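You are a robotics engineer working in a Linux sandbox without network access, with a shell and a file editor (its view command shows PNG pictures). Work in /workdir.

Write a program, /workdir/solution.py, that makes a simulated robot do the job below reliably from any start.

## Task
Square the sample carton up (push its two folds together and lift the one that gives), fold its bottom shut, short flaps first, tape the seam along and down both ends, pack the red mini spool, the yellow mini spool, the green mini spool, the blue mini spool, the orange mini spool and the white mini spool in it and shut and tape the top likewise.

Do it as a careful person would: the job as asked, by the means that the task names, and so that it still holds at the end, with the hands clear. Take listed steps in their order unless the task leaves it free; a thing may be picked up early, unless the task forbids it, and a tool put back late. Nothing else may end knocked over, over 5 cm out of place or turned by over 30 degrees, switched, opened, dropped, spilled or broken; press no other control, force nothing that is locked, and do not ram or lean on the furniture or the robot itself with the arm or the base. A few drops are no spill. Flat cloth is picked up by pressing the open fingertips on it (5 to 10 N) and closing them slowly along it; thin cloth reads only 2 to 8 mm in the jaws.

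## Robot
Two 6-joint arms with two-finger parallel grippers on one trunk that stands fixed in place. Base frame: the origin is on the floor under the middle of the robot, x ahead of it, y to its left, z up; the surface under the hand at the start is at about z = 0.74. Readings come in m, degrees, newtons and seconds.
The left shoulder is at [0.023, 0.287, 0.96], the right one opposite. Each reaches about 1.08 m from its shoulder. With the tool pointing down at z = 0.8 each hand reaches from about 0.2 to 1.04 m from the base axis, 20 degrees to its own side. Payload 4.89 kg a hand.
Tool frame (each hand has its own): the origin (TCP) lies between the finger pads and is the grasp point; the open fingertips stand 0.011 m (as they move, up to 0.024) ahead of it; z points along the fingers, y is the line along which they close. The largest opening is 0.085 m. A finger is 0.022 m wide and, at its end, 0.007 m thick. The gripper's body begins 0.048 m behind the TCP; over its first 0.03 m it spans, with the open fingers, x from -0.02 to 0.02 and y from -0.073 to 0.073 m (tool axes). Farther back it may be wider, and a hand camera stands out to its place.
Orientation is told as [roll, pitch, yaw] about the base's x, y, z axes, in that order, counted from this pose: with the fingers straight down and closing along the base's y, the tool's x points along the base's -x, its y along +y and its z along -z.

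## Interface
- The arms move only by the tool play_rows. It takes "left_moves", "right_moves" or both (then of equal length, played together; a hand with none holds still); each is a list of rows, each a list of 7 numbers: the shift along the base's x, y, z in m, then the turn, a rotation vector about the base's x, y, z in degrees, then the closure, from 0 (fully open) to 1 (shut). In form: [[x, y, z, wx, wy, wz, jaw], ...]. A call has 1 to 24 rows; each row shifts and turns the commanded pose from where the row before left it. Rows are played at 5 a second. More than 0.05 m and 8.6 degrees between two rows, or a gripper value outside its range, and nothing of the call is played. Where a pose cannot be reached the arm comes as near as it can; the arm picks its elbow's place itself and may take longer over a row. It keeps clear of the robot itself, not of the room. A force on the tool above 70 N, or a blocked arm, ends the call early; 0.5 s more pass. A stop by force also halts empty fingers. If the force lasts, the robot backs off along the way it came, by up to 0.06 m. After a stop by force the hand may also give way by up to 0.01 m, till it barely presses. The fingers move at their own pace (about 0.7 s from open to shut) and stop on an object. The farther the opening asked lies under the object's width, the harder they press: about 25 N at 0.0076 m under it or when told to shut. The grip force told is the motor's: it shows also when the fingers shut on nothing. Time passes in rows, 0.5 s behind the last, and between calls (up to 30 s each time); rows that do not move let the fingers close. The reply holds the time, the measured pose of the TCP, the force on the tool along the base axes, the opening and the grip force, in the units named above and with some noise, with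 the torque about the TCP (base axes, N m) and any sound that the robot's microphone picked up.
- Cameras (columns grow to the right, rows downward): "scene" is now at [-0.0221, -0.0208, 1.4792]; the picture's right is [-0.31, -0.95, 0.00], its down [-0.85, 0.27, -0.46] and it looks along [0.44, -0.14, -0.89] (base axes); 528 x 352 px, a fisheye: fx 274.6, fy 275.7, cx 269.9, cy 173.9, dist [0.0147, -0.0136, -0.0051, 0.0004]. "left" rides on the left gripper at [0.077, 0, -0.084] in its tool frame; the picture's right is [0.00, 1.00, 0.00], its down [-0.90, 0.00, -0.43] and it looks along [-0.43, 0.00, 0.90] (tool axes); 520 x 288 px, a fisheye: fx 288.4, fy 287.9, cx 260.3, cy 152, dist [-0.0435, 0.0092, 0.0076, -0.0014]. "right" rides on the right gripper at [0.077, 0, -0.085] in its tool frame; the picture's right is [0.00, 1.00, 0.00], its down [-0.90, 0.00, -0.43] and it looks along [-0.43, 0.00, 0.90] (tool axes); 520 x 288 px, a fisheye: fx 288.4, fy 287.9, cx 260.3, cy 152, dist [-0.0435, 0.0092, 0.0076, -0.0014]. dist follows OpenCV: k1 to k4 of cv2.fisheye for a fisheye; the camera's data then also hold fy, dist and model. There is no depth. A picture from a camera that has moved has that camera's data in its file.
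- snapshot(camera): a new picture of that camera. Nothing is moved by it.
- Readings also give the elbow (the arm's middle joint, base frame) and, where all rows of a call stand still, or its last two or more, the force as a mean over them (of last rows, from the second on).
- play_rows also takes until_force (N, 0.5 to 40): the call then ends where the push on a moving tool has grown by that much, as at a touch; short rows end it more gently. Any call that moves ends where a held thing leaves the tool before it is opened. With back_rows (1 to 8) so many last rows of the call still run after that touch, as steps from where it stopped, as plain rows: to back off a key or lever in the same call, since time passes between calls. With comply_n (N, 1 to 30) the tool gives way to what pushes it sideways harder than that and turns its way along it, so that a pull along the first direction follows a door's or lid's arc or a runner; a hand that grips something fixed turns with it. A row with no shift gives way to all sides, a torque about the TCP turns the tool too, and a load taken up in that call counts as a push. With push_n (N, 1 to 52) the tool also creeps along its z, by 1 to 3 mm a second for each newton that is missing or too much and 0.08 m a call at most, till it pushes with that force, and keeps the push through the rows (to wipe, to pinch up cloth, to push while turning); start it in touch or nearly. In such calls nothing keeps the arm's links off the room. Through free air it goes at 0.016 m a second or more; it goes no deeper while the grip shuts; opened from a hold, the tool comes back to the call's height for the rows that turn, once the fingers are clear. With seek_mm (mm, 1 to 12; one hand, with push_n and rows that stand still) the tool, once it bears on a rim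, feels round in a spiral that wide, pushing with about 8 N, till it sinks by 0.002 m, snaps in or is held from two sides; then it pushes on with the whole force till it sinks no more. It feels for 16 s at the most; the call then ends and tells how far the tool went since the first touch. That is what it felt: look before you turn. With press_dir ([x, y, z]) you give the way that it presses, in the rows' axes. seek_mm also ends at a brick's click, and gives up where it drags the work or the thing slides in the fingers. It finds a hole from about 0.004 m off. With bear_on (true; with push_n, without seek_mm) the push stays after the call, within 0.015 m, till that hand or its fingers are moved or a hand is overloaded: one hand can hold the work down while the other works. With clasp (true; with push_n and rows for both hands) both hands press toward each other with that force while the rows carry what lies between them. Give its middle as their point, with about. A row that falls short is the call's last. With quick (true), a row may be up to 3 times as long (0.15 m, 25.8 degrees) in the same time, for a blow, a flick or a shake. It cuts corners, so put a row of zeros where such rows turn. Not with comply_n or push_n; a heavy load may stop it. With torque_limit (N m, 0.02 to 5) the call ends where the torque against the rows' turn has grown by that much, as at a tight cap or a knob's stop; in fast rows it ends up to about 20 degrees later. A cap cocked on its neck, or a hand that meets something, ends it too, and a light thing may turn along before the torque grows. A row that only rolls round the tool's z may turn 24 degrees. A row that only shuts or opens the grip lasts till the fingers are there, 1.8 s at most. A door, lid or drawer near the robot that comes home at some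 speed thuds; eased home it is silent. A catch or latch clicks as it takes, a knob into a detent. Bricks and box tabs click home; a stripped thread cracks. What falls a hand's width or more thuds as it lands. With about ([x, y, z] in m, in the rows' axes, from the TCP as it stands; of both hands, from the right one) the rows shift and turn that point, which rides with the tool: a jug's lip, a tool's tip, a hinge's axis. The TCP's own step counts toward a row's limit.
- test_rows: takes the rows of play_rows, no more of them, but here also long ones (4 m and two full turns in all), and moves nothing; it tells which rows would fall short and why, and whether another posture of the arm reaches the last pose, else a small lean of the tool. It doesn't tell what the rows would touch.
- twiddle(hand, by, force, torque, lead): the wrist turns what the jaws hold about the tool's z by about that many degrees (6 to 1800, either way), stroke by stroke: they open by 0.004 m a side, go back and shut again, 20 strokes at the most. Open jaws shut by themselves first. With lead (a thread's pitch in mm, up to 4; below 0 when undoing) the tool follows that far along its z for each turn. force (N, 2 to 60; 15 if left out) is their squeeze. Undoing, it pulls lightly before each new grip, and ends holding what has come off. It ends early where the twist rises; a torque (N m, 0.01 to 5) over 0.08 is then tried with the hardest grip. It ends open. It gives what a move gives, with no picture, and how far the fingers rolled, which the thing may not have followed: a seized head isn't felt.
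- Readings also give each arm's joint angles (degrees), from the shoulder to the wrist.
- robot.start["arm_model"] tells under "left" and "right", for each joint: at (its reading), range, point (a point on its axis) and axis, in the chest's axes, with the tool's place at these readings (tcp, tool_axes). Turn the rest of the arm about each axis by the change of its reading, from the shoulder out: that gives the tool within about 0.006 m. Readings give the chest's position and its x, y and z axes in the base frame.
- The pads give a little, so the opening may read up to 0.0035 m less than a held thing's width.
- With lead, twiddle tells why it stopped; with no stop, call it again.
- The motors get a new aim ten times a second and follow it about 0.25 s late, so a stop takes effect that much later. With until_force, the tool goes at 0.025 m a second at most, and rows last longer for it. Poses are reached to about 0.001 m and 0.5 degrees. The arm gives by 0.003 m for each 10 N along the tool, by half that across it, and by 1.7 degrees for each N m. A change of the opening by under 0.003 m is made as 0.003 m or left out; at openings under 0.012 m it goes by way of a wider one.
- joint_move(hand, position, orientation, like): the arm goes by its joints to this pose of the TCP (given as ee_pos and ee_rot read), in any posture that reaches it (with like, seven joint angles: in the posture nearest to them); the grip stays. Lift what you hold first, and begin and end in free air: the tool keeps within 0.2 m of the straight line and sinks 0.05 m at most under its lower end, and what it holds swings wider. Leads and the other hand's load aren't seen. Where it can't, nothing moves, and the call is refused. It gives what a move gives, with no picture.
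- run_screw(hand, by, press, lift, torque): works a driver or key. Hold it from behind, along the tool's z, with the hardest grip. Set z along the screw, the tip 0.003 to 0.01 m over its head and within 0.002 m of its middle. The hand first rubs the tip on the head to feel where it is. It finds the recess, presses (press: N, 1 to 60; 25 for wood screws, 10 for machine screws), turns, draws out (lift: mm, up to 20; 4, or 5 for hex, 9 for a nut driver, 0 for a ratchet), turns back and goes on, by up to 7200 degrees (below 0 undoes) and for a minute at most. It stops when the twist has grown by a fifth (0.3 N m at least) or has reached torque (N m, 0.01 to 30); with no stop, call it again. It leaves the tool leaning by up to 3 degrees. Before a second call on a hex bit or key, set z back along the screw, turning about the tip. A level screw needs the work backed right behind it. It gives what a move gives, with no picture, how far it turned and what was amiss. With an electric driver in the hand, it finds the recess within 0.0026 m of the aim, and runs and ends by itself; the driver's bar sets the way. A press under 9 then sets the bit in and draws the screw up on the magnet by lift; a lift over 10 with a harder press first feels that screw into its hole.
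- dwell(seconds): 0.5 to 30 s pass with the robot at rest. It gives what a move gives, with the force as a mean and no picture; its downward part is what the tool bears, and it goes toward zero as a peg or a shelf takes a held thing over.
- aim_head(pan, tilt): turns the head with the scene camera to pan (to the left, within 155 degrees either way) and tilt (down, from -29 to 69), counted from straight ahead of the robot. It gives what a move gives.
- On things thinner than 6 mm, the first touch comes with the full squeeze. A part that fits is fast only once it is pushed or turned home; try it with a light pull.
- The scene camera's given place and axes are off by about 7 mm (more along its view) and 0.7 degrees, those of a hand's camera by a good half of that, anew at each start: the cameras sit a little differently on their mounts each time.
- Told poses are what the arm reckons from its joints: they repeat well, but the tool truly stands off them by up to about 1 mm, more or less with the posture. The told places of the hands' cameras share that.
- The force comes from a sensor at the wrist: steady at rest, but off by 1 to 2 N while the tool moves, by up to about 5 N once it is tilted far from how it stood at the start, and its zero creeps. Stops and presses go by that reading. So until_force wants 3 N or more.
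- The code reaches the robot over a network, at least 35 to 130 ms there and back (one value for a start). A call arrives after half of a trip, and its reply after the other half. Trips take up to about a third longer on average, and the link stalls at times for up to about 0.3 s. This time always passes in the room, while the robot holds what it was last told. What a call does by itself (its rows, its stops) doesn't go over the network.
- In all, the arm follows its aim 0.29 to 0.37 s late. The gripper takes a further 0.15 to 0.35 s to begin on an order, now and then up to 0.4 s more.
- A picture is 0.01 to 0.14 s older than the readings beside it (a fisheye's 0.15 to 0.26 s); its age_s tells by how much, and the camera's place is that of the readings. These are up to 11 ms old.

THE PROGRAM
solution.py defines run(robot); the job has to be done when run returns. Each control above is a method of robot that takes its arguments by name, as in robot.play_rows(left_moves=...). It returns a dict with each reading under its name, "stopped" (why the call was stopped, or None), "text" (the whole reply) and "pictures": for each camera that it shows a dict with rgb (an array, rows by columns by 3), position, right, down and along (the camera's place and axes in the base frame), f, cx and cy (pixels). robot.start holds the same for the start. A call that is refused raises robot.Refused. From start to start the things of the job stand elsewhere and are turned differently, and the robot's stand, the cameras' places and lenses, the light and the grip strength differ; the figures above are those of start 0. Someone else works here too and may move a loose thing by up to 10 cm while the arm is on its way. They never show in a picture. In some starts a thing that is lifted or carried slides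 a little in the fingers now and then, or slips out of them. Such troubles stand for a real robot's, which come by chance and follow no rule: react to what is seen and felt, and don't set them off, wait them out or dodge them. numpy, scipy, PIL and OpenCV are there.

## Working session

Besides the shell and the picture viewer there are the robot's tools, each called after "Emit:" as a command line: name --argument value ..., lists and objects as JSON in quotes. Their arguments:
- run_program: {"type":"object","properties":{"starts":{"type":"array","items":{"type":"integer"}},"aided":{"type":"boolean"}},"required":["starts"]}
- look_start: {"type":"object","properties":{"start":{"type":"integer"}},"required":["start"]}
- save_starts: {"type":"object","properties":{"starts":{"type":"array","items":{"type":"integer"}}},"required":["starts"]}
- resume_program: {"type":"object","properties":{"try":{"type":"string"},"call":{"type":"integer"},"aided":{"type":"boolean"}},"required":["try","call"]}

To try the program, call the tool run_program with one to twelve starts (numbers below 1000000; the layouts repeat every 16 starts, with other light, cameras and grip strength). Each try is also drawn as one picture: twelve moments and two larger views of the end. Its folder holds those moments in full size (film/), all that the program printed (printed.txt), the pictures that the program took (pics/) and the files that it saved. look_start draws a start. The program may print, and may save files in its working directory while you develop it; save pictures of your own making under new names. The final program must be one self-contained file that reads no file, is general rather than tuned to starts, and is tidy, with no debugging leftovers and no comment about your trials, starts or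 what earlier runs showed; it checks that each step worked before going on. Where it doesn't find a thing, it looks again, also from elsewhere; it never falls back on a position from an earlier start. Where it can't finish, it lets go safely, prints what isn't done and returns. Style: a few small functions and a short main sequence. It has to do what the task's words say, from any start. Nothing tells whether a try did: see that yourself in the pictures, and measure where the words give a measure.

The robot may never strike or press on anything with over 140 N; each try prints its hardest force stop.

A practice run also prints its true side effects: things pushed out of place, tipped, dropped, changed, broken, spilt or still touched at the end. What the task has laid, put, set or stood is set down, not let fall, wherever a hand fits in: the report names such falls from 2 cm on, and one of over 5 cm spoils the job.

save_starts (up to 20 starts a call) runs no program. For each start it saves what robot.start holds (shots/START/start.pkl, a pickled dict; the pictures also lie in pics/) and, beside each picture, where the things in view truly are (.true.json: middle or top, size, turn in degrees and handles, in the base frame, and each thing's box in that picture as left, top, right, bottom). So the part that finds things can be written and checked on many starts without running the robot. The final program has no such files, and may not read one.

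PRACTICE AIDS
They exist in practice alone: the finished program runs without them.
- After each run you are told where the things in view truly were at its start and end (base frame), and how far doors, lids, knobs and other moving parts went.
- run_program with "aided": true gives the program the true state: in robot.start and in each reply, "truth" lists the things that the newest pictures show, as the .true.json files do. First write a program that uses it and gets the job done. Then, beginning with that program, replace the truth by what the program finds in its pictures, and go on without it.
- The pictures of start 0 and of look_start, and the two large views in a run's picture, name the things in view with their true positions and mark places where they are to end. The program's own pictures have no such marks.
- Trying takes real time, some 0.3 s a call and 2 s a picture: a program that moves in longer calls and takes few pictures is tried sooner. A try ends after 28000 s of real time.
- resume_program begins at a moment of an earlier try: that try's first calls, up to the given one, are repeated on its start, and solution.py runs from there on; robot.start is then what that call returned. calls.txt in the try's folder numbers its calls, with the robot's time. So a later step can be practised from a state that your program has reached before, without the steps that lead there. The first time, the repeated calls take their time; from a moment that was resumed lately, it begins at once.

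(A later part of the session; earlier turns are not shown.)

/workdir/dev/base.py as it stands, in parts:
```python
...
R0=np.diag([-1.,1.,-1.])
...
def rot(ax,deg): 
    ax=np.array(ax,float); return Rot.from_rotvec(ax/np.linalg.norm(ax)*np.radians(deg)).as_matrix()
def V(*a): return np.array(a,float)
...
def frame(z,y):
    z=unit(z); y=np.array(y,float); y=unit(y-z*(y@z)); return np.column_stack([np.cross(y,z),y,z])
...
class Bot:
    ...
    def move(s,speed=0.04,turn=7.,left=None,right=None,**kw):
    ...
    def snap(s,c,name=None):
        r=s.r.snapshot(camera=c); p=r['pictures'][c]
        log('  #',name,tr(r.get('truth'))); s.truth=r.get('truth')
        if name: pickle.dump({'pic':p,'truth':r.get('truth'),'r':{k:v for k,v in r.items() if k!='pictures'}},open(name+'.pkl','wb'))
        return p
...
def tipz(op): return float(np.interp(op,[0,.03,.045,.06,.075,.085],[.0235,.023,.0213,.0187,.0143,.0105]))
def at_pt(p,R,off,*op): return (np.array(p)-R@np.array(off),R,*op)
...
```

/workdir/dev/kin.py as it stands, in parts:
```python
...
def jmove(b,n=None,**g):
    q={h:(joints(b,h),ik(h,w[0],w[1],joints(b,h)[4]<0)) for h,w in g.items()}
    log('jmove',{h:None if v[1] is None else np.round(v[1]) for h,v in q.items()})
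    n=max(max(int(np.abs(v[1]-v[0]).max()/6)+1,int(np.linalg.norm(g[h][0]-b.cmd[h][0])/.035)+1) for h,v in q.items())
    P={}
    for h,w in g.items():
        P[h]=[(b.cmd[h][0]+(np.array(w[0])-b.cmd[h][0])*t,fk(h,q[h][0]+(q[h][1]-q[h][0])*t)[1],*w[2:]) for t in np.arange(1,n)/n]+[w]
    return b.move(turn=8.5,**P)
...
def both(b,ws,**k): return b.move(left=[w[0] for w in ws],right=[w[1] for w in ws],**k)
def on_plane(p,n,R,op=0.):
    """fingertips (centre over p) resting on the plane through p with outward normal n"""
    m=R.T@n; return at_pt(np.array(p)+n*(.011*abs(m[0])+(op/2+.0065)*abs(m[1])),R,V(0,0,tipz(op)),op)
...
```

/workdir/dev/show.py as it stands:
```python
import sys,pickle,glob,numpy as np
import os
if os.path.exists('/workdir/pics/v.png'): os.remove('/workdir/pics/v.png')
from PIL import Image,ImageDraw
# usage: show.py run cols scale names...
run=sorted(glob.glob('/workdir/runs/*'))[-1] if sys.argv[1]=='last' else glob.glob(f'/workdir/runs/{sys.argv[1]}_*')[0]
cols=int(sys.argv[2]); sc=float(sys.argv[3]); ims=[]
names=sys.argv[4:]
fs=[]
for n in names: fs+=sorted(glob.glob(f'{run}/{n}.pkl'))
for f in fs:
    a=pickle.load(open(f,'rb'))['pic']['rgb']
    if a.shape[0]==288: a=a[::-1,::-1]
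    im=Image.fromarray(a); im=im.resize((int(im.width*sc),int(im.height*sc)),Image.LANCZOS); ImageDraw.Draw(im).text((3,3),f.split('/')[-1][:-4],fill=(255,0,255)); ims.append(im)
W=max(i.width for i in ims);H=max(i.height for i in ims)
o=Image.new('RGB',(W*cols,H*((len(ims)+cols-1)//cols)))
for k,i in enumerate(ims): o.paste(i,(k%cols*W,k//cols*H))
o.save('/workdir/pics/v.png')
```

```bash
cd /workdir; cat $(ls -d runs/* | tail -1)/log.txt | sed -E 's/ M \[.*op [0-9.]+//; s/\] \[[^]]*\] F/] F/' | cut -c1-150; python3 dev/show.py last 4 .7 a0 a1 a2 a3; tail -4 $(ls -d runs/* | tail -1)/calls.txt
```

```text
state from /workdir/runs/016_start8/state.pkl
l 60.2 [ 0.6756 -0.0605  1.0054] e [ 0.6 -0.4  0. ] F [-0.7, -1.3, -1.5] 
r 60.2 [ 0.6756 -0.3997  1.0056] e [0.6 0.2 0.2] F [0.8, -2.8, 0.4] 
l 64.7 [ 0.6759 -0.16    0.9549] e [0.9 0.3 2.4] F [-0.6, 1.2, 2.6] 
r 64.7 [ 0.6759 -0.2999  0.9547] e [ 0.9 -0.2  2.2] F [1.5, -5.1, 4.6] 
  # a0 Kw=91 lw=89 rw=89 carton[0.588, -0.222, 0.876] y-90.0 t90 Kbf=0 lbf=86 rbf=87 fbf=0 rtf=-0
l 68.0 [ 0.6756 -0.1094  1.0052] e [ 0.6  0.  -0.1] F [-0.7, -1.3, -1.4] 
r 68.0 [ 0.6752 -0.3506  1.0053] e [ 0.2 -0.   0. ] F [1.2, -2.0, -0.3] 
  # b0 Kw=91 lw=89 rw=89 carton[0.588, -0.222, 0.876] y-90.0 t90 Kbf=0 lbf=43 rbf=44 fbf=0 rtf=-0
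l 71.4 [ 0.6758 -0.1611  0.9451] e [0.8 0.1 2. ] F [-1.5, 0.4, 2.3] 
r 71.4 [ 0.6756 -0.2994  0.9449] e [ 0.6 -0.6  1.8] F [1.6, -4.1, 4.7] 
l 72.8 [ 0.6759 -0.1603  0.9358] e [0.9 0.3 2.4] F [-0.6, -0.9, 2.6] 
r 72.8 [ 0.6756 -0.2992  0.9353] e [0.6 0.2 1.9] F [0.5, -3.1, 4.5] 
l 74.2 [ 0.6756 -0.1585  0.9264] e [0.6 0.  2.7] F [0.2, -1.1, 2.6] 
r 74.2 [ 0.6757 -0.3008  0.9249] e [0.7 0.7 1.2] F [0.0, -2.0, 3.9] 
l 75.6 [ 0.6752 -0.1553  0.9158] e [ 0.2 -0.6  1.6] F [-0.9, -1.3, 2.3] 
r 75.6 [ 0.6759 -0.3048  0.9153] e [0.9 0.5 1.1] F [2.5, -1.0, 3.3] 
  # b1 Kw=91 lw=89 rw=89 carton[0.588, -0.223, 0.876] y-90.0 t90 Kbf=0 lbf=123 rbf=130 fbf=0 rtf=-0
l 79.2 [ 0.6756 -0.1216  1.0017] e [ 0.6 -0.2  0.1] F [-0.9, -1.2, -1.3] 
r 79.2 [ 0.6754 -0.3388  1.0022] e [ 0.4 -0.2  0.6] F [1.3, -2.2, 0.0] 
  # a1 Kw=91 lw=89 rw=89 carton[0.588, -0.223, 0.876] y-90.0 t90 Kbf=0 lbf=65 rbf=69 fbf=0 rtf=-0
l 80.5 [ 0.6757 -0.16    1.069 ] e [ 0.7  0.4 -0.1] F [-0.7, -0.5, -1.1] 
r 80.5 [ 0.676  -0.2998  1.0693] e [ 1.  -0.2  0.2] F [1.0, -2.3, -0.3] 
jmove {'left': array([ 38.,  27.,  83., 144.,  74.,  48.]), 'right': array([ -6.,  48.,  32.,  59.,  59., 162.])}
l 91.1 [ 0.5453 -0.2189  1.0737] e [ 0.6 -1.9 -1.9] F [-0.2, -1.6, -2.6] 
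r 91.1 [ 0.8058 -0.2415  1.074 ] e [ 0.5  1.5 -1.6] F [0.9, -2.6, 0.1] 
l 92.3 [ 0.5502 -0.2188  1.0042] e [ 0.5 -1.8 -1.4] F [-0.8, -1.7, -2.5] 
r 92.3 [ 0.8012 -0.2413  1.0036] e [ 0.9  1.7 -2. ] F [1.4, -2.5, 0.5] 
STOP stopped in row 9 (right hand): the force on the tool passed its limit 
l 94.7 [ 0.5754 -0.2242  1.0041] e [0. 0. 0.] F [-7.1, -1.1, -1.8] 
r 94.7 [ 0.7714 -0.2447  1.005 ] e [0. 0. 0.] F [6.9, -2.3, -0.4] 
  # a2 Kw=90 lw=90 rw=90 carton[0.586, -0.23, 0.876] y-90.0 t90 Kbf=6 lbf=65 rbf=69 fbf=6 Ktf=0
STOP stopped in row 5 (left hand): the force on the tool passed its limit a
l 96.3 [ 0.5762 -0.2247  1.0039] e [0. 0. 0.] F [-6.7, -0.7, 0.2] 
r 96.3 [ 0.771  -0.2456  1.0049] e [0. 0. 0.] F [8.5, -2.4, 2.2] 
  # a3 Kw=90 lw=90 rw=90 carton[0.587, -0.231, 0.876] y-89.0 t90 Kbf=6 lbf=66 rbf=69 fbf=5 ftf=1
55 94.7 s play_rows
56 94.8 s snapshot
57 96.3 s play_rows
58 96.4 s snapshot
```

View /workdir/pics/v.png

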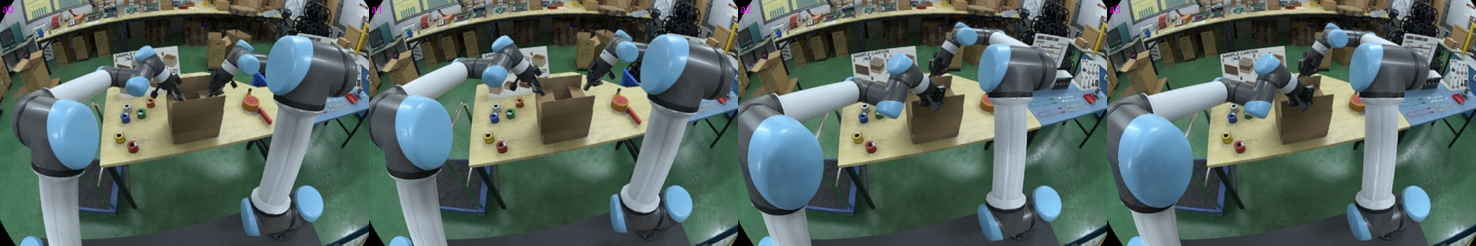

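```bash
cd /workdir; ls dev runs
```

```text
dev:
base.py
e1.py
e2.py
e3.py
e4.py
e5.py
e5b.py
e6.py
e7.py
kin.py
show.py

runs:
002_start0
003_start4
004_start4
005_start8
006_start8
007_start8
008_start8
009_start8
010_start8
011_start8
012_start8
013_start8
014_start8
015_start8
016_start8
017_start8
```

```bash
cd /workdir; cat dev/base.py dev/kin.py; cat dev/e7.py; tail -22 runs/017_start8/calls.txt | cut -c1-200
```

```text
import numpy as np, cv2, pickle
from scipy.spatial.transform import Rotation as Rot
R0=np.diag([-1.,1.,-1.])
def rpy(r,p,y): return Rot.from_euler('xyz',[r,p,y],degrees=True).as_matrix()@R0
def rot(ax,deg): 
    ax=np.array(ax,float); return Rot.from_rotvec(ax/np.linalg.norm(ax)*np.radians(deg)).as_matrix()
def V(*a): return np.array(a,float)
def unit(v): v=np.array(v,float); return v/np.linalg.norm(v)
def frame(z,y):
    z=unit(z); y=np.array(y,float); y=unit(y-z*(y@z)); return np.column_stack([np.cross(y,z),y,z])
_log=open('log.txt','w')
def log(*a): print(*a,file=_log,flush=True)
np.set_printoptions(precision=4,suppress=True,linewidth=200)
def short(n): return ''.join(w[0] if w not in('back','bottom') else {'back':'K','bottom':'b'}[w] for w in n.replace('sample carton ','').split())
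def tr(t):
    o=[]
    for x in sorted(t or [],key=lambda x:x['name'][::-1]):
        if 'now' in x: o.append(f"{short(x['name'])}={x['now']:.0f}")
        elif x['name'] in('sample carton','red tape gun'): o.append(f"{x['name'][-6:]}{x['centre']} y{x['yaw']} t{x['tilt']}")
        elif not any(k in x['name'] for k in('spool','inside','leaflet')): o.append(str(x))
    return ' '.join(o)
class Bot:
    def __init__(s,robot):
        s.r=robot; s.last=robot.start; s.cmd={}; s.jaw={}
        for h in('left','right'):
            s.sync(h); s.jaw[h]=float(np.clip(1-s.last[h+'_opening']/0.085,0,1))
            if s.last[h+'_finger_force']>10: s.jaw[h]=1.
        s.hist={}
        if s.last['clock']>0:
            import glob
            for f in sorted(glob.glob('/workdir/runs/*/state.pkl'))[::-1]:
                d=pickle.load(open(f,'rb')); k=min(d,key=lambda k:abs(k-s.last['clock']))
                if abs(k-s.last['clock'])<.11 and np.linalg.norm(d[k][0]['right'][0]-s.cmd['right'][0])<.03: s.cmd,s.jaw=d[k]; log('state from',f); break
    def keep(s,r): s.hist[r['clock']]=(dict(s.cmd),dict(s.jaw)); pickle.dump(s.hist,open('state.pkl','wb'))
    def pose(s,h): return np.array(s.last[h+'_ee_pos']),rpy(*s.last[h+'_ee_rot'])
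    def sync(s,h): s.cmd[h]=s.pose(h)
    def move(s,speed=0.04,turn=7.,left=None,right=None,**kw):
        import re
        paths={h:(p if isinstance(p,list) else [p]) for h,p in(('left',left),('right',right)) if p is not None}
        rows={h:[] for h in paths}; cur=dict(s.cmd); jaw=dict(s.jaw)
        for i in range(len(next(iter(paths.values())))):
            st={};n=1
            for h,p in paths.items():
                w=p[i]; P=cur[h][0] if w[0] is None else np.array(w[0],float); R=cur[h][1] if w[1] is None else w[1]
                if len(w)>2: jaw[h]=float(np.clip(1-w[2]/0.085,0,1))
                d=P-cur[h][0]; rv=Rot.from_matrix(R@cur[h][1].T).as_rotvec()
                st[h]=(cur[h],d,rv); cur[h]=(P,R)
                n=max(n,int(np.ceil(np.linalg.norm(d)/speed)),int(np.ceil(np.degrees(np.linalg.norm(rv))/turn)))
            for h,(c,d,rv) in st.items(): rows[h]+=[(c[0]+d*k/n,Rot.from_rotvec(rv*k/n).as_matrix()@c[1],jaw[h]) for k in range(1,n+1)]
        while next(iter(rows.values())):
            out={};seq={}
            for h in rows: out[h]=[];seq[h]=[];
            c={h:s.cmd[h] for h in rows}; k=0; idx=[]
            while len(idx)<24 and k<len(next(iter(rows.values()))):
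                D={h:(rows[h][k][0]-c[h][0],Rot.from_matrix(rows[h][k][1]@c[h][1].T).as_rotvec()) for h in rows}
                f=min(1,*[min(.049/(np.linalg.norm(d)+1e-9),np.radians(8.55)/(np.linalg.norm(v)+1e-9)) for d,v in D.values()])
                if f<1: f=min(f,.5)
                for h,(d,v) in D.items():
                    out[h].append([*map(float,d*f),*map(float,np.degrees(v)*f),rows[h][k][2]]); c[h]=(c[h][0]+d*f,Rot.from_rotvec(v*f).as_matrix()@c[h][1])
                idx.append(k); k+=f==1
            s.last=s.r.play_rows(**{h+'_moves':out[h] for h in rows},**kw)
            for h in rows: s.cmd[h]=c[h]; s.jaw[h]=out[h][-1][6]
            why=s.last['stopped']
            if why:
                log('STOP',why[:70])
                for h in rows: s.sync(h)
                if 'held thing left' not in why: break
                k=idx[min(int(re.search(r'row (\d+)',why)[1]),len(idx))-1] if 'row' in why else idx[-1]
            rows={h:v[k:] for h,v in rows.items()}
        for h in rows:
            p,R=s.pose(h); log(h[0],s.last['clock'],p,'e',np.round((p-s.cmd[h][0])*1000,1),np.round(np.degrees(Rot.from_matrix(R@s.cmd[h][1].T).as_rotvec()),1),'F',s.last[h+'_ft_force'],'M',s.last[h+'_moment'],'op',s.last[h+'_opening'],[l for l in s.last['text'].split('\n') if not l.startswith(('left_','right_','left joints allow','right joints allow','chest','head','clock','stopped','stops so'))] or '')
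        s.keep(s.last); return s.last
    def snap(s,c,name=None):
        r=s.r.snapshot(camera=c); p=r['pictures'][c]
        log('  #',name,tr(r.get('truth'))); s.truth=r.get('truth')
        if name: pickle.dump({'pic':p,'truth':r.get('truth'),'r':{k:v for k,v in r.items() if k!='pictures'}},open(name+'.pkl','wb'))
        return p
CAMP=V(0.077,0,-0.0845); CAMR=np.column_stack([V(0,1,0),unit(V(-.9023,0,-.4311)),unit(V(-.4311,0,.9023))])
def cam_pose(eye,at,right=(0,1,0)):
    z=unit(np.array(at)-np.array(eye)); x=np.array(right,float); x=unit(x-z*(x@z)); C=np.column_stack([x,np.cross(z,x),z])
    R=C@CAMR.T; return np.array(eye)-R@CAMP,R
def tipz(op): return float(np.interp(op,[0,.03,.045,.06,.075,.085],[.0235,.023,.0213,.0187,.0143,.0105]))
def at_pt(p,R,off,*op): return (np.array(p)-R@np.array(off),R,*op)
def project(pic,P):
    d=np.asarray(P,float)-pic['position']; x,y,z=d@pic['right'],d@pic['down'],d@pic['along']
    r=np.hypot(x,y)+1e-12; t=np.arctan2(r,z); k=pic['dist']; td=t*(1+k[0]*t**2+k[1]*t**4+k[2]*t**6+k[3]*t**8)
    return np.stack([pic['cx']+pic['f']*td*x/r,pic['cy']+pic['fy']*td*y/r],-1)
def ortho(pic,o,u,v,nu,nv):
    g=np.array(o)+np.arange(nu)[None,:,None]*np.array(u)+np.arange(nv)[:,None,None]*np.array(v)
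    m=project(pic,g).astype(np.float32); return cv2.remap(pic['rgb'],m[...,0],m[...,1],cv2.INTER_CUBIC)
def thing(t,n): return next((x for x in t or [] if x['name']==n),None)
ROLLER=V(.235,-.032,0)
def gunR(az,phi):
    zg=-rot((0,0,1),az)@V(1,0,0); tr_=rot((0,0,1),az)@V(0,1,0); ph=np.radians(phi)
    xg=-(tr_*np.cos(ph)+V(0,0,1)*np.sin(ph)); return np.column_stack([xg,np.cross(zg,xg),zg])
MIR=np.diag([1.,-1.,1.])
def fk(h,q):
    """q: 6 angles deg -> points list, R"""
    q1,q2,q3,q4,q5,q6=q
    A=rot((0,0,1),q1); S=V(0.06,-0.42,0.96)
    e=rot((0,1,0),q2)@V(0,0,.425); w=e+rot((0,1,0),q2+q3)@V(0,0,.392)
    B=rot((0,1,0),q2+q3-q4); w1=w+V(0,.134,0); w2=w1+B@V(.1,0,0)
    R=A@B@rot((-1,0,0),q5-90)@R0@rot((0,0,1),q6)
    pts=[S,S+A@V(0,.138,0),S+A@(e+V(0,.138,0)),S+A@(e+V(0,.007,0)),S+A@(w+V(0,.007,0)),S+A@w1,S+A@w2]
    pts+=[pts[-1]+R[:,2]*.1,pts[-1]+R[:,2]*.242]
    pts=np.array(pts)
    return (pts@MIR,MIR@R@MIR) if h=='left' else (pts,R)
def ik(h,p,R,flip=False):
    p=np.array(p,float)
    if h=='left': p=MIR@p; R=MIR@R@MIR
    w=p-R[:,2]*.242-V(.06,-.42,.96); r=np.hypot(w[0],w[1])
    if r<.14: return None
    q1=np.degrees(np.arctan2(w[1],w[0])-np.arcsin(.134/r)); A=rot((0,0,1),q1); z=A.T@R[:,2]; w=A.T@w
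    q5=np.degrees(np.arccos(np.clip(z[1],-1,1))); phi=np.degrees(np.arctan2(-z[0],-z[2]))
    if flip: q5=-q5; phi+=180
    B=rot((0,1,0),phi); u=w-B@V(.1,0,0); d=np.hypot(u[0],u[2]); c=(d*d-.425**2-.392**2)/(2*.425*.392)
    if abs(c)>1: return None
    q3=np.arccos(c); q2=np.degrees(np.arctan2(u[0],u[2])-np.arctan2(.392*np.sin(q3),.425+.392*c)); q3=np.degrees(q3)
    q4=(q2+q3-phi+76)%360-76
    M=(A@B@rot((-1,0,0),q5-90)@R0).T@R
    return np.array([q1,q2,q3,q4,q5,np.degrees(np.arctan2(M[1,0],M[0,0]))])
def joints(b,h): return np.delete(np.array(b.last[h+'_joint angles']),2)
def jmove(b,n=None,**g):
    q={h:(joints(b,h),ik(h,w[0],w[1],joints(b,h)[4]<0)) for h,w in g.items()}
    log('jmove',{h:None if v[1] is None else np.round(v[1]) for h,v in q.items()})
    n=max(max(int(np.abs(v[1]-v[0]).max()/6)+1,int(np.linalg.norm(g[h][0]-b.cmd[h][0])/.035)+1) for h,v in q.items())
    P={}
    for h,w in g.items():
        P[h]=[(b.cmd[h][0]+(np.array(w[0])-b.cmd[h][0])*t,fk(h,q[h][0]+(q[h][1]-q[h][0])*t)[1],*w[2:]) for t in np.arange(1,n)/n]+[w]
    return b.move(turn=8.5,**P)
def clasp(c,psi,gam,gap,op=.085,yaw=0):
    o=[]
    for s in(1,-1):
        Z=rot((0,0,1),yaw); R=Z@rot((0,1,0),-psi)@rot((1,0,0),-s*gam)@frame((0,0,-1),(s,0,0))
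        o.append(at_pt(np.array(c)+Z@V(0,s*gap,0),R,V(-.011,0,tipz(op)),op))
    return o
def both(b,ws,**k): return b.move(left=[w[0] for w in ws],right=[w[1] for w in ws],**k)
def on_plane(p,n,R,op=0.):
    """fingertips (centre over p) resting on the plane through p with outward normal n"""
    m=R.T@n; return at_pt(np.array(p)+n*(.011*abs(m[0])+(op/2+.0065)*abs(m[1])),R,V(0,0,tipz(op)),op)
def flap(hinge,out,deg,r,R,op=0.,lift=0.):
    a=np.radians(deg); n=out*np.cos(a)+V(0,0,1)*np.sin(a); d=-out*np.sin(a)+V(0,0,1)*np.cos(a)
    return on_plane(hinge+d*r+n*(.0036+lift),n,R,op)
def run(robot):
    b=Bot(robot)
    c=V(.675,-.23,.876); U=V(0,1,0); W=V(1,0,0); Z=V(0,0,1)
    def S(a,lift=0,r=.062): return [flap(c+s*U*.12+Z*.047,s*U,a,r,rot((1,0,0),-s*30)@frame((0,0,-1),(s,0,0)),0,lift) for s in(1,-1)]
    both(b,[S(0,.025)])
    both(b,[S(a) for a in range(0,91,6)],speed=.012); b.snap('scene','a0')
    both(b,[S(a) for a in range(90,19,-10)],speed=.012); b.snap('scene','b0')
    both(b,[S(a) for a in range(30,101,10)],speed=.012)
    for a in(110,120,130):
        both(b,[S(a)],speed=.004)
        if b.last['left_ft_force'][2]>8: break
    b.snap('scene','b1')
    both(b,[S(a) for a in range(100,29,-10)],speed=.012); b.snap('scene','a1')
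    both(b,[S(30,0,.14)])
    def L(a,lift=0,r=.06): return [flap(c-s*W*.085+Z*.051,-s*W,a,r,rot((1,0,0),-s*35)@rot((0,1,0),-s*15)@frame((0,0,-1),(0,s,0)),0,lift) for s in(1,-1)]
    w=L(0,.025,.13); jmove(b,left=w[0],right=w[1])
    both(b,[L(0,.02)])
    both(b,[L(a,0,.06-.015*a/90) for a in range(0,91,6)],speed=.012); b.snap('scene','a2')
    both(b,[L(a,0,.045) for a in range(80,9,-10)],speed=.012); b.snap('scene','a3')
37 56.2 s play_rows
38 58.2 s play_rows
39 60.2 s play_rows
40 64.7 s play_rows
41 64.8 s snapshot
42 68.0 s play_rows
43 68.2 s snapshot
44 71.4 s play_rows
45 72.8 s play_rows
46 74.2 s play_rows
47 75.6 s play_rows
48 75.7 s snapshot
49 79.2 s play_rows
50 79.3 s snapshot
51 80.5 s play_rows
52 86.1 s play_rows
53 91.1 s play_rows
54 92.3 s play_rows
55 94.7 s play_rows
56 94.8 s snapshot
57 96.3 s play_rows
58 96.4 s snapshot
```

```bash
cd /workdir; cat runs/017_start8/log.txt | cut -c1-260; ls runs/017_start8 runs/017_start8/film; cat dev/show.py
```

```text
state from /workdir/runs/016_start8/state.pkl
l 60.2 [ 0.6756 -0.0605  1.0054] e [ 0.6 -0.4  0. ] [-0.2  0.2  0.1] F [-0.7, -1.3, -1.5] M [0.1, -0.06, -0.01] op 0.0 
r 60.2 [ 0.6756 -0.3997  1.0056] e [0.6 0.2 0.2] [ 0.   0.1 -0.1] F [0.8, -2.8, 0.4] M [0.35, 0.09, 0.09] op 0.0 
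l 64.7 [ 0.6759 -0.16    0.9549] e [0.9 0.3 2.4] [-0.1 -0.1  0.2] F [-0.6, 1.2, 2.6] M [0.13, -0.08, 0.02] op 0.0 
r 64.7 [ 0.6759 -0.2999  0.9547] e [ 0.9 -0.2  2.2] [-0.  -0.  -0.1] F [1.5, -5.1, 4.6] M [0.26, 0.12, 0.14] op 0.0 
  # a0 Kw=91 lw=89 rw=89 carton[0.588, -0.222, 0.876] y-90.0 t90 Kbf=0 lbf=86 rbf=87 fbf=0 rtf=-0
l 68.0 [ 0.6756 -0.1094  1.0052] e [ 0.6  0.  -0.1] [-0.1  0.1  0. ] F [-0.7, -1.3, -1.4] M [0.11, -0.08, 0.01] op 0.0 
r 68.0 [ 0.6752 -0.3506  1.0053] e [ 0.2 -0.   0. ] [ 0.1  0.1 -0.1] F [1.2, -2.0, -0.3] M [0.29, 0.14, 0.12] op 0.0 
  # b0 Kw=91 lw=89 rw=89 carton[0.588, -0.222, 0.876] y-90.0 t90 Kbf=0 lbf=43 rbf=44 fbf=0 rtf=-0
l 71.4 [ 0.6758 -0.1611  0.9451] e [0.8 0.1 2. ] [-0.1 -0.1  0.1] F [-1.5, 0.4, 2.3] M [0.09, -0.08, 0.03] op 0.0 
r 71.4 [ 0.6756 -0.2994  0.9449] e [ 0.6 -0.6  1.8] [-0.  -0.  -0.1] F [1.6, -4.1, 4.7] M [0.29, 0.12, 0.12] op 0.0 
l 72.8 [ 0.6759 -0.1603  0.9358] e [0.9 0.3 2.4] [-0.2 -0.   0. ] F [-0.6, -0.9, 2.6] M [0.2, -0.06, 0.02] op 0.0 
r 72.8 [ 0.6756 -0.2992  0.9353] e [0.6 0.2 1.9] [ 0.1 -0.  -0.1] F [0.5, -3.1, 4.5] M [0.28, 0.11, 0.13] op 0.0 
l 74.2 [ 0.6756 -0.1585  0.9264] e [0.6 0.  2.7] [-0.2 -0.1  0.1] F [0.2, -1.1, 2.6] M [0.09, -0.1, 0.02] op 0.0 
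r 74.2 [ 0.6757 -0.3008  0.9249] e [0.7 0.7 1.2] [ 0.1  0.1 -0. ] F [0.0, -2.0, 3.9] M [0.35, 0.15, 0.11] op 0.0 
l 75.6 [ 0.6752 -0.1553  0.9158] e [ 0.2 -0.6  1.6] [-0.3 -0.1  0.1] F [-0.9, -1.3, 2.3] M [0.07, -0.07, 0.02] op 0.0 
r 75.6 [ 0.6759 -0.3048  0.9153] e [0.9 0.5 1.1] [ 0.2 -0.  -0.1] F [2.5, -1.0, 3.3] M [0.32, 0.13, 0.14] op 0.0 
  # b1 Kw=91 lw=89 rw=89 carton[0.588, -0.223, 0.876] y-90.0 t90 Kbf=0 lbf=123 rbf=130 fbf=0 rtf=-0
l 79.2 [ 0.6756 -0.1216  1.0017] e [ 0.6 -0.2  0.1] [-0.1  0.1  0. ] F [-0.9, -1.2, -1.3] M [0.07, -0.11, 0.03] op 0.0 
r 79.2 [ 0.6754 -0.3388  1.0022] e [ 0.4 -0.2  0.6] [ 0.1  0.1 -0.1] F [1.3, -2.2, 0.0] M [0.31, 0.15, 0.13] op 0.0 
  # a1 Kw=91 lw=89 rw=89 carton[0.588, -0.223, 0.876] y-90.0 t90 Kbf=0 lbf=65 rbf=69 fbf=0 rtf=-0
l 80.5 [ 0.6757 -0.16    1.069 ] e [ 0.7  0.4 -0.1] [-0.   0.1  0. ] F [-0.7, -0.5, -1.1] M [0.0, -0.06, 0.0] op 0.0 
r 80.5 [ 0.676  -0.2998  1.0693] e [ 1.  -0.2  0.2] [ 0.   0.1 -0.1] F [1.0, -2.3, -0.3] M [0.33, 0.11, 0.12] op 0.0 
jmove {'left': array([ 38.,  27.,  83., 144.,  74.,  48.]), 'right': array([ -6.,  48.,  32.,  59.,  59., 162.])}
l 91.1 [ 0.5453 -0.2189  1.0737] e [ 0.6 -1.9 -1.9] [-0.2  0.  -0.1] F [-0.2, -1.6, -2.6] M [0.02, -0.1, 0.01] op 0.0 
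r 91.1 [ 0.8058 -0.2415  1.074 ] e [ 0.5  1.5 -1.6] [ 0.1 -0.1 -0.2] F [0.9, -2.6, 0.1] M [0.33, 0.07, 0.0] op 0.0 
l 92.3 [ 0.5502 -0.2188  1.0042] e [ 0.5 -1.8 -1.4] [-0.2  0.  -0.1] F [-0.8, -1.7, -2.5] M [0.02, -0.17, 0.08] op 0.0 
r 92.3 [ 0.8012 -0.2413  1.0036] e [ 0.9  1.7 -2. ] [ 0.1  0.1 -0.1] F [1.4, -2.5, 0.5] M [0.28, 0.14, 0.06] op 0.0 
STOP stopped in row 9 (right hand): the force on the tool passed its limit 
l 94.7 [ 0.5754 -0.2242  1.0041] e [0. 0. 0.] [0. 0. 0.] F [-7.1, -1.1, -1.8] M [0.02, -0.06, 0.04] op 0.0 
r 94.7 [ 0.7714 -0.2447  1.005 ] e [0. 0. 0.] [0. 0. 0.] F [6.9, -2.3, -0.4] M [0.29, -0.01, 0.0] op 0.0 
  # a2 Kw=90 lw=90 rw=90 carton[0.586, -0.23, 0.876] y-90.0 t90 Kbf=6 lbf=65 rbf=69 fbf=6 Ktf=0
STOP stopped in row 5 (left hand): the force on the tool passed its limit a
l 96.3 [ 0.5762 -0.2247  1.0039] e [0. 0. 0.] [0. 0. 0.] F [-6.7, -0.7, 0.2] M [0.04, -0.05, 0.02] op 0.0 
r 96.3 [ 0.771  -0.2456  1.0049] e [0. 0. 0.] [0. 0. 0.] F [8.5, -2.4, 2.2] M [0.43, 0.09, 0.02] op 0.0 
  # a3 Kw=90 lw=90 rw=90 carton[0.587, -0.231, 0.876] y-89.0 t90 Kbf=6 lbf=66 rbf=69 fbf=5 ftf=1
runs/017_start8:
a0.pkl
a1.pkl
a2.pkl
a3.pkl
b0.pkl
b1.pkl
calls.txt
film
film.png
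log.txt
pics
printed.txt
solution.py
state.pkl

runs/017_start8/film:
00_40s.png
01_46s.png
02_54s.png
03_65s.png
04_68s.png
05_74s.png
06_76s.png
07_79s.png
08_86s.png
09_95s.png
10_96s.png
11_96s.png
import sys,pickle,glob,numpy as np
import os
if os.path.exists('/workdir/pics/v.png'): os.remove('/workdir/pics/v.png')
from PIL import Image,ImageDraw
# usage: show.py run cols scale names...
run=sorted(glob.glob('/workdir/runs/*'))[-1] if sys.argv[1]=='last' else glob.glob(f'/workdir/runs/{sys.argv[1]}_*')[0]
cols=int(sys.argv[2]); sc=float(sys.argv[3]); ims=[]
names=sys.argv[4:]
fs=[]
for n in names: fs+=sorted(glob.glob(f'{run}/{n}.pkl'))
for f in fs:
    a=pickle.load(open(f,'rb'))['pic']['rgb']
    if a.shape[0]==288: a=a[::-1,::-1]
    im=Image.fromarray(a); im=im.resize((int(im.width*sc),int(im.height*sc)),Image.LANCZOS); ImageDraw.Draw(im).text((3,3),f.split('/')[-1][:-4],fill=(255,0,255)); ims.append(im)
W=max(i.width for i in ims);H=max(i.height for i in ims)
o=Image.new('RGB',(W*cols,H*((len(ims)+cols-1)//cols)))
for k,i in enumerate(ims): o.paste(i,(k%cols*W,k//cols*H))
o.save('/workdir/pics/v.png')
```

```bash
cd /workdir; python3 - <<'E'
import pickle
from PIL import Image
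ims=[]
for n in ['a1','a2']:
    a=pickle.load(open(f'runs/017_start8/{n}.pkl','rb'))['pic']['rgb']
    ims.append(Image.fromarray(a).crop((180,70,380,230)).resize((700,560),Image.LANCZOS))
o=Image.new('RGB',(1400,560)); [o.paste(i,(700*k,0)) for k,i in enumerate(ims)]; o.save('pics/v.png')
E
```

```text
(no output)
```

View /workdir/pics/v.png

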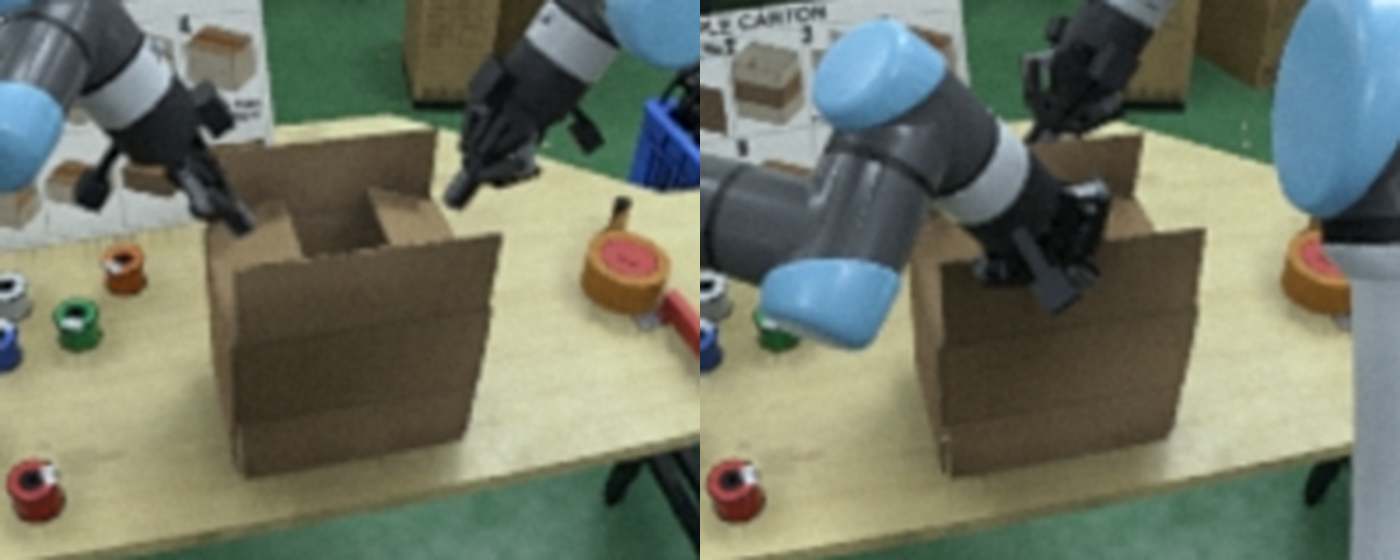

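View /workdir/runs/017_start8/film/09_95s.png

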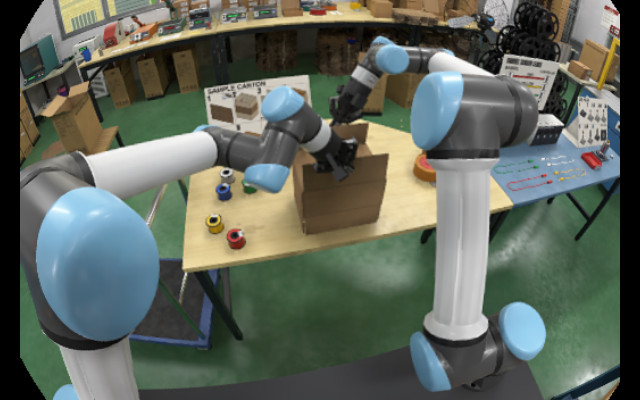

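```bash
cd /workdir
cat >> dev/kin.py <<'E'
def finger_on(p,n,R,op,side):
    """side = world direction picking the finger, or None for both"""
    m=R.T@n
    if side is None: return on_plane(p,n,R,op)
    s=np.sign(R[:,1]@side)
    return at_pt(np.array(p)+n*(.011*abs(m[0])+.00325*abs(m[1])),R,V(0,s*(op/2+.00325),tipz(op)),op)
def flap2(hinge,out,deg,r,R,op=0.,lift=0.,side=None):
    a=np.radians(deg); n=out*np.cos(a)+V(0,0,1)*np.sin(a); d=-out*np.sin(a)+V(0,0,1)*np.cos(a)
    return finger_on(hinge+d*r+n*(.0036+lift),n,R,op,side)
E
cat > dev/e8.py <<'E'
def run(robot):
    b=Bot(robot)
    c=V(.675,-.23,.876); U=V(0,1,0); W=V(1,0,0); Z=V(0,0,1)
    RL=rot(W,-40)@frame(-Z,W); RR=rot(U,15)@R0
    def SL(a,lift=0): return flap2(c+U*.12+Z*.047,U,a,np.interp(a,[0,45,90],[.065,.065,.045]),RL,0,lift)
    def SR(a,lift=0): return flap2(c-U*.12+Z*.047+W*.015,-U,a,np.interp(a,[0,45,90],[.065,.065,.074]),RR,.085,lift,-U)
    up=lambda w,d:(w[0]+Z*d,*w[1:])
    b.move(left=(b.cmd['left'][0]+Z*.13,None),right=(b.cmd['right'][0]+Z*.18,None))
    jmove(b,left=SL(0,.025),right=up(SR(0,.025),.05))
    b.move(right=SR(0,.025))
    A=[(a,a) for a in range(0,46,9)]+[(a,45) for a in range(54,95,10)]+[(94,a) for a in range(54,95,10)]
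    both(b,[(SL(l),SR(r)) for l,r in A],speed=.012); b.snap('scene','a0')
    def LL(a,lift=0,op=0.,r=.065): return flap2(c-W*.085+Z*.051+U*.085,-W,a,r,RL,op,lift,-W)
    def LR(a,lift=0,r=.065): return flap2(c+W*.085+Z*.051-U*.04,W,a,r,RR,.085,lift)
    b.move(left=[up(SL(94),.11),up(LL(0,.02),.05),LL(0,.02)])
    b.move(left=[LL(a) for a in range(0,71,10)],speed=.012); b.snap('scene','a1')
    b.move(right=[up(SR(94),.12),up(LR(0,.02),.055),LR(0,.02)],left=[LL(80),LL(88),LL(88)])
    b.move(right=[LR(a) for a in range(0,91,10)],speed=.012); b.snap('scene','a2')
    b.move(left=[LL(86,0,0,.07)]+[up(LL(90,0,.085,.039),.016)]*5)
    for d in(.004,0,-.002,-.004): b.move(left=up(LL(90,0,.085,.039),d),speed=.005)
    b.move(right=up(LR(90),.15)); b.snap('scene','a3'); b.snap('left','a4'); b.snap('right','a5')
E
cat dev/base.py dev/kin.py dev/e8.py > solution.py; cat dev/e4.py
```

```text
BETA=np.radians(30); GP=V(.052,0,0); GR=frame((np.sin(BETA),0,-np.cos(BETA)),(0,-1,0))
def G(p,az,phi): Rg=gunR(az,phi); return (np.array(p)+Rg@(GP-ROLLER),Rg@GR)
def run(robot):
    b=Bot(robot)
    Rg=rot((0,0,1),5); h=V(.738,-.638,.769)+Rg@V(-.0935,-.0175,0)
    p=h+Rg@GP; R=Rg@GR; log(ik('right',p,R))
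    b.move(right=(p+V(0,0,.2),R),speed=.02)
    X=.725
    jmove(b,right=G((X,-.45,.85),0,60),left=cam_pose((X+.02,-.14,.87),(X,-.38,.78),(1,0,0)))
    log(b.last['right_joint angles'],b.last['left_joint angles'])
    b.move(right=G((X,-.45,.785),0,60)); b.snap('left','a2')
    b.move(right=G((X,-.45,.75),0,60),until_force=3,speed=.0015); b.snap('left','a3')
    for i in range(3): b.move(right=(b.cmd['right'][0]+V(0,.03,0),None),speed=.005)
    b.snap('left','a4')
    b.move(right=(b.cmd['right'][0]+V(0,0,.03),None),speed=.005)
    b.snap('left','a5')
    b.snap('scene','a6')
```

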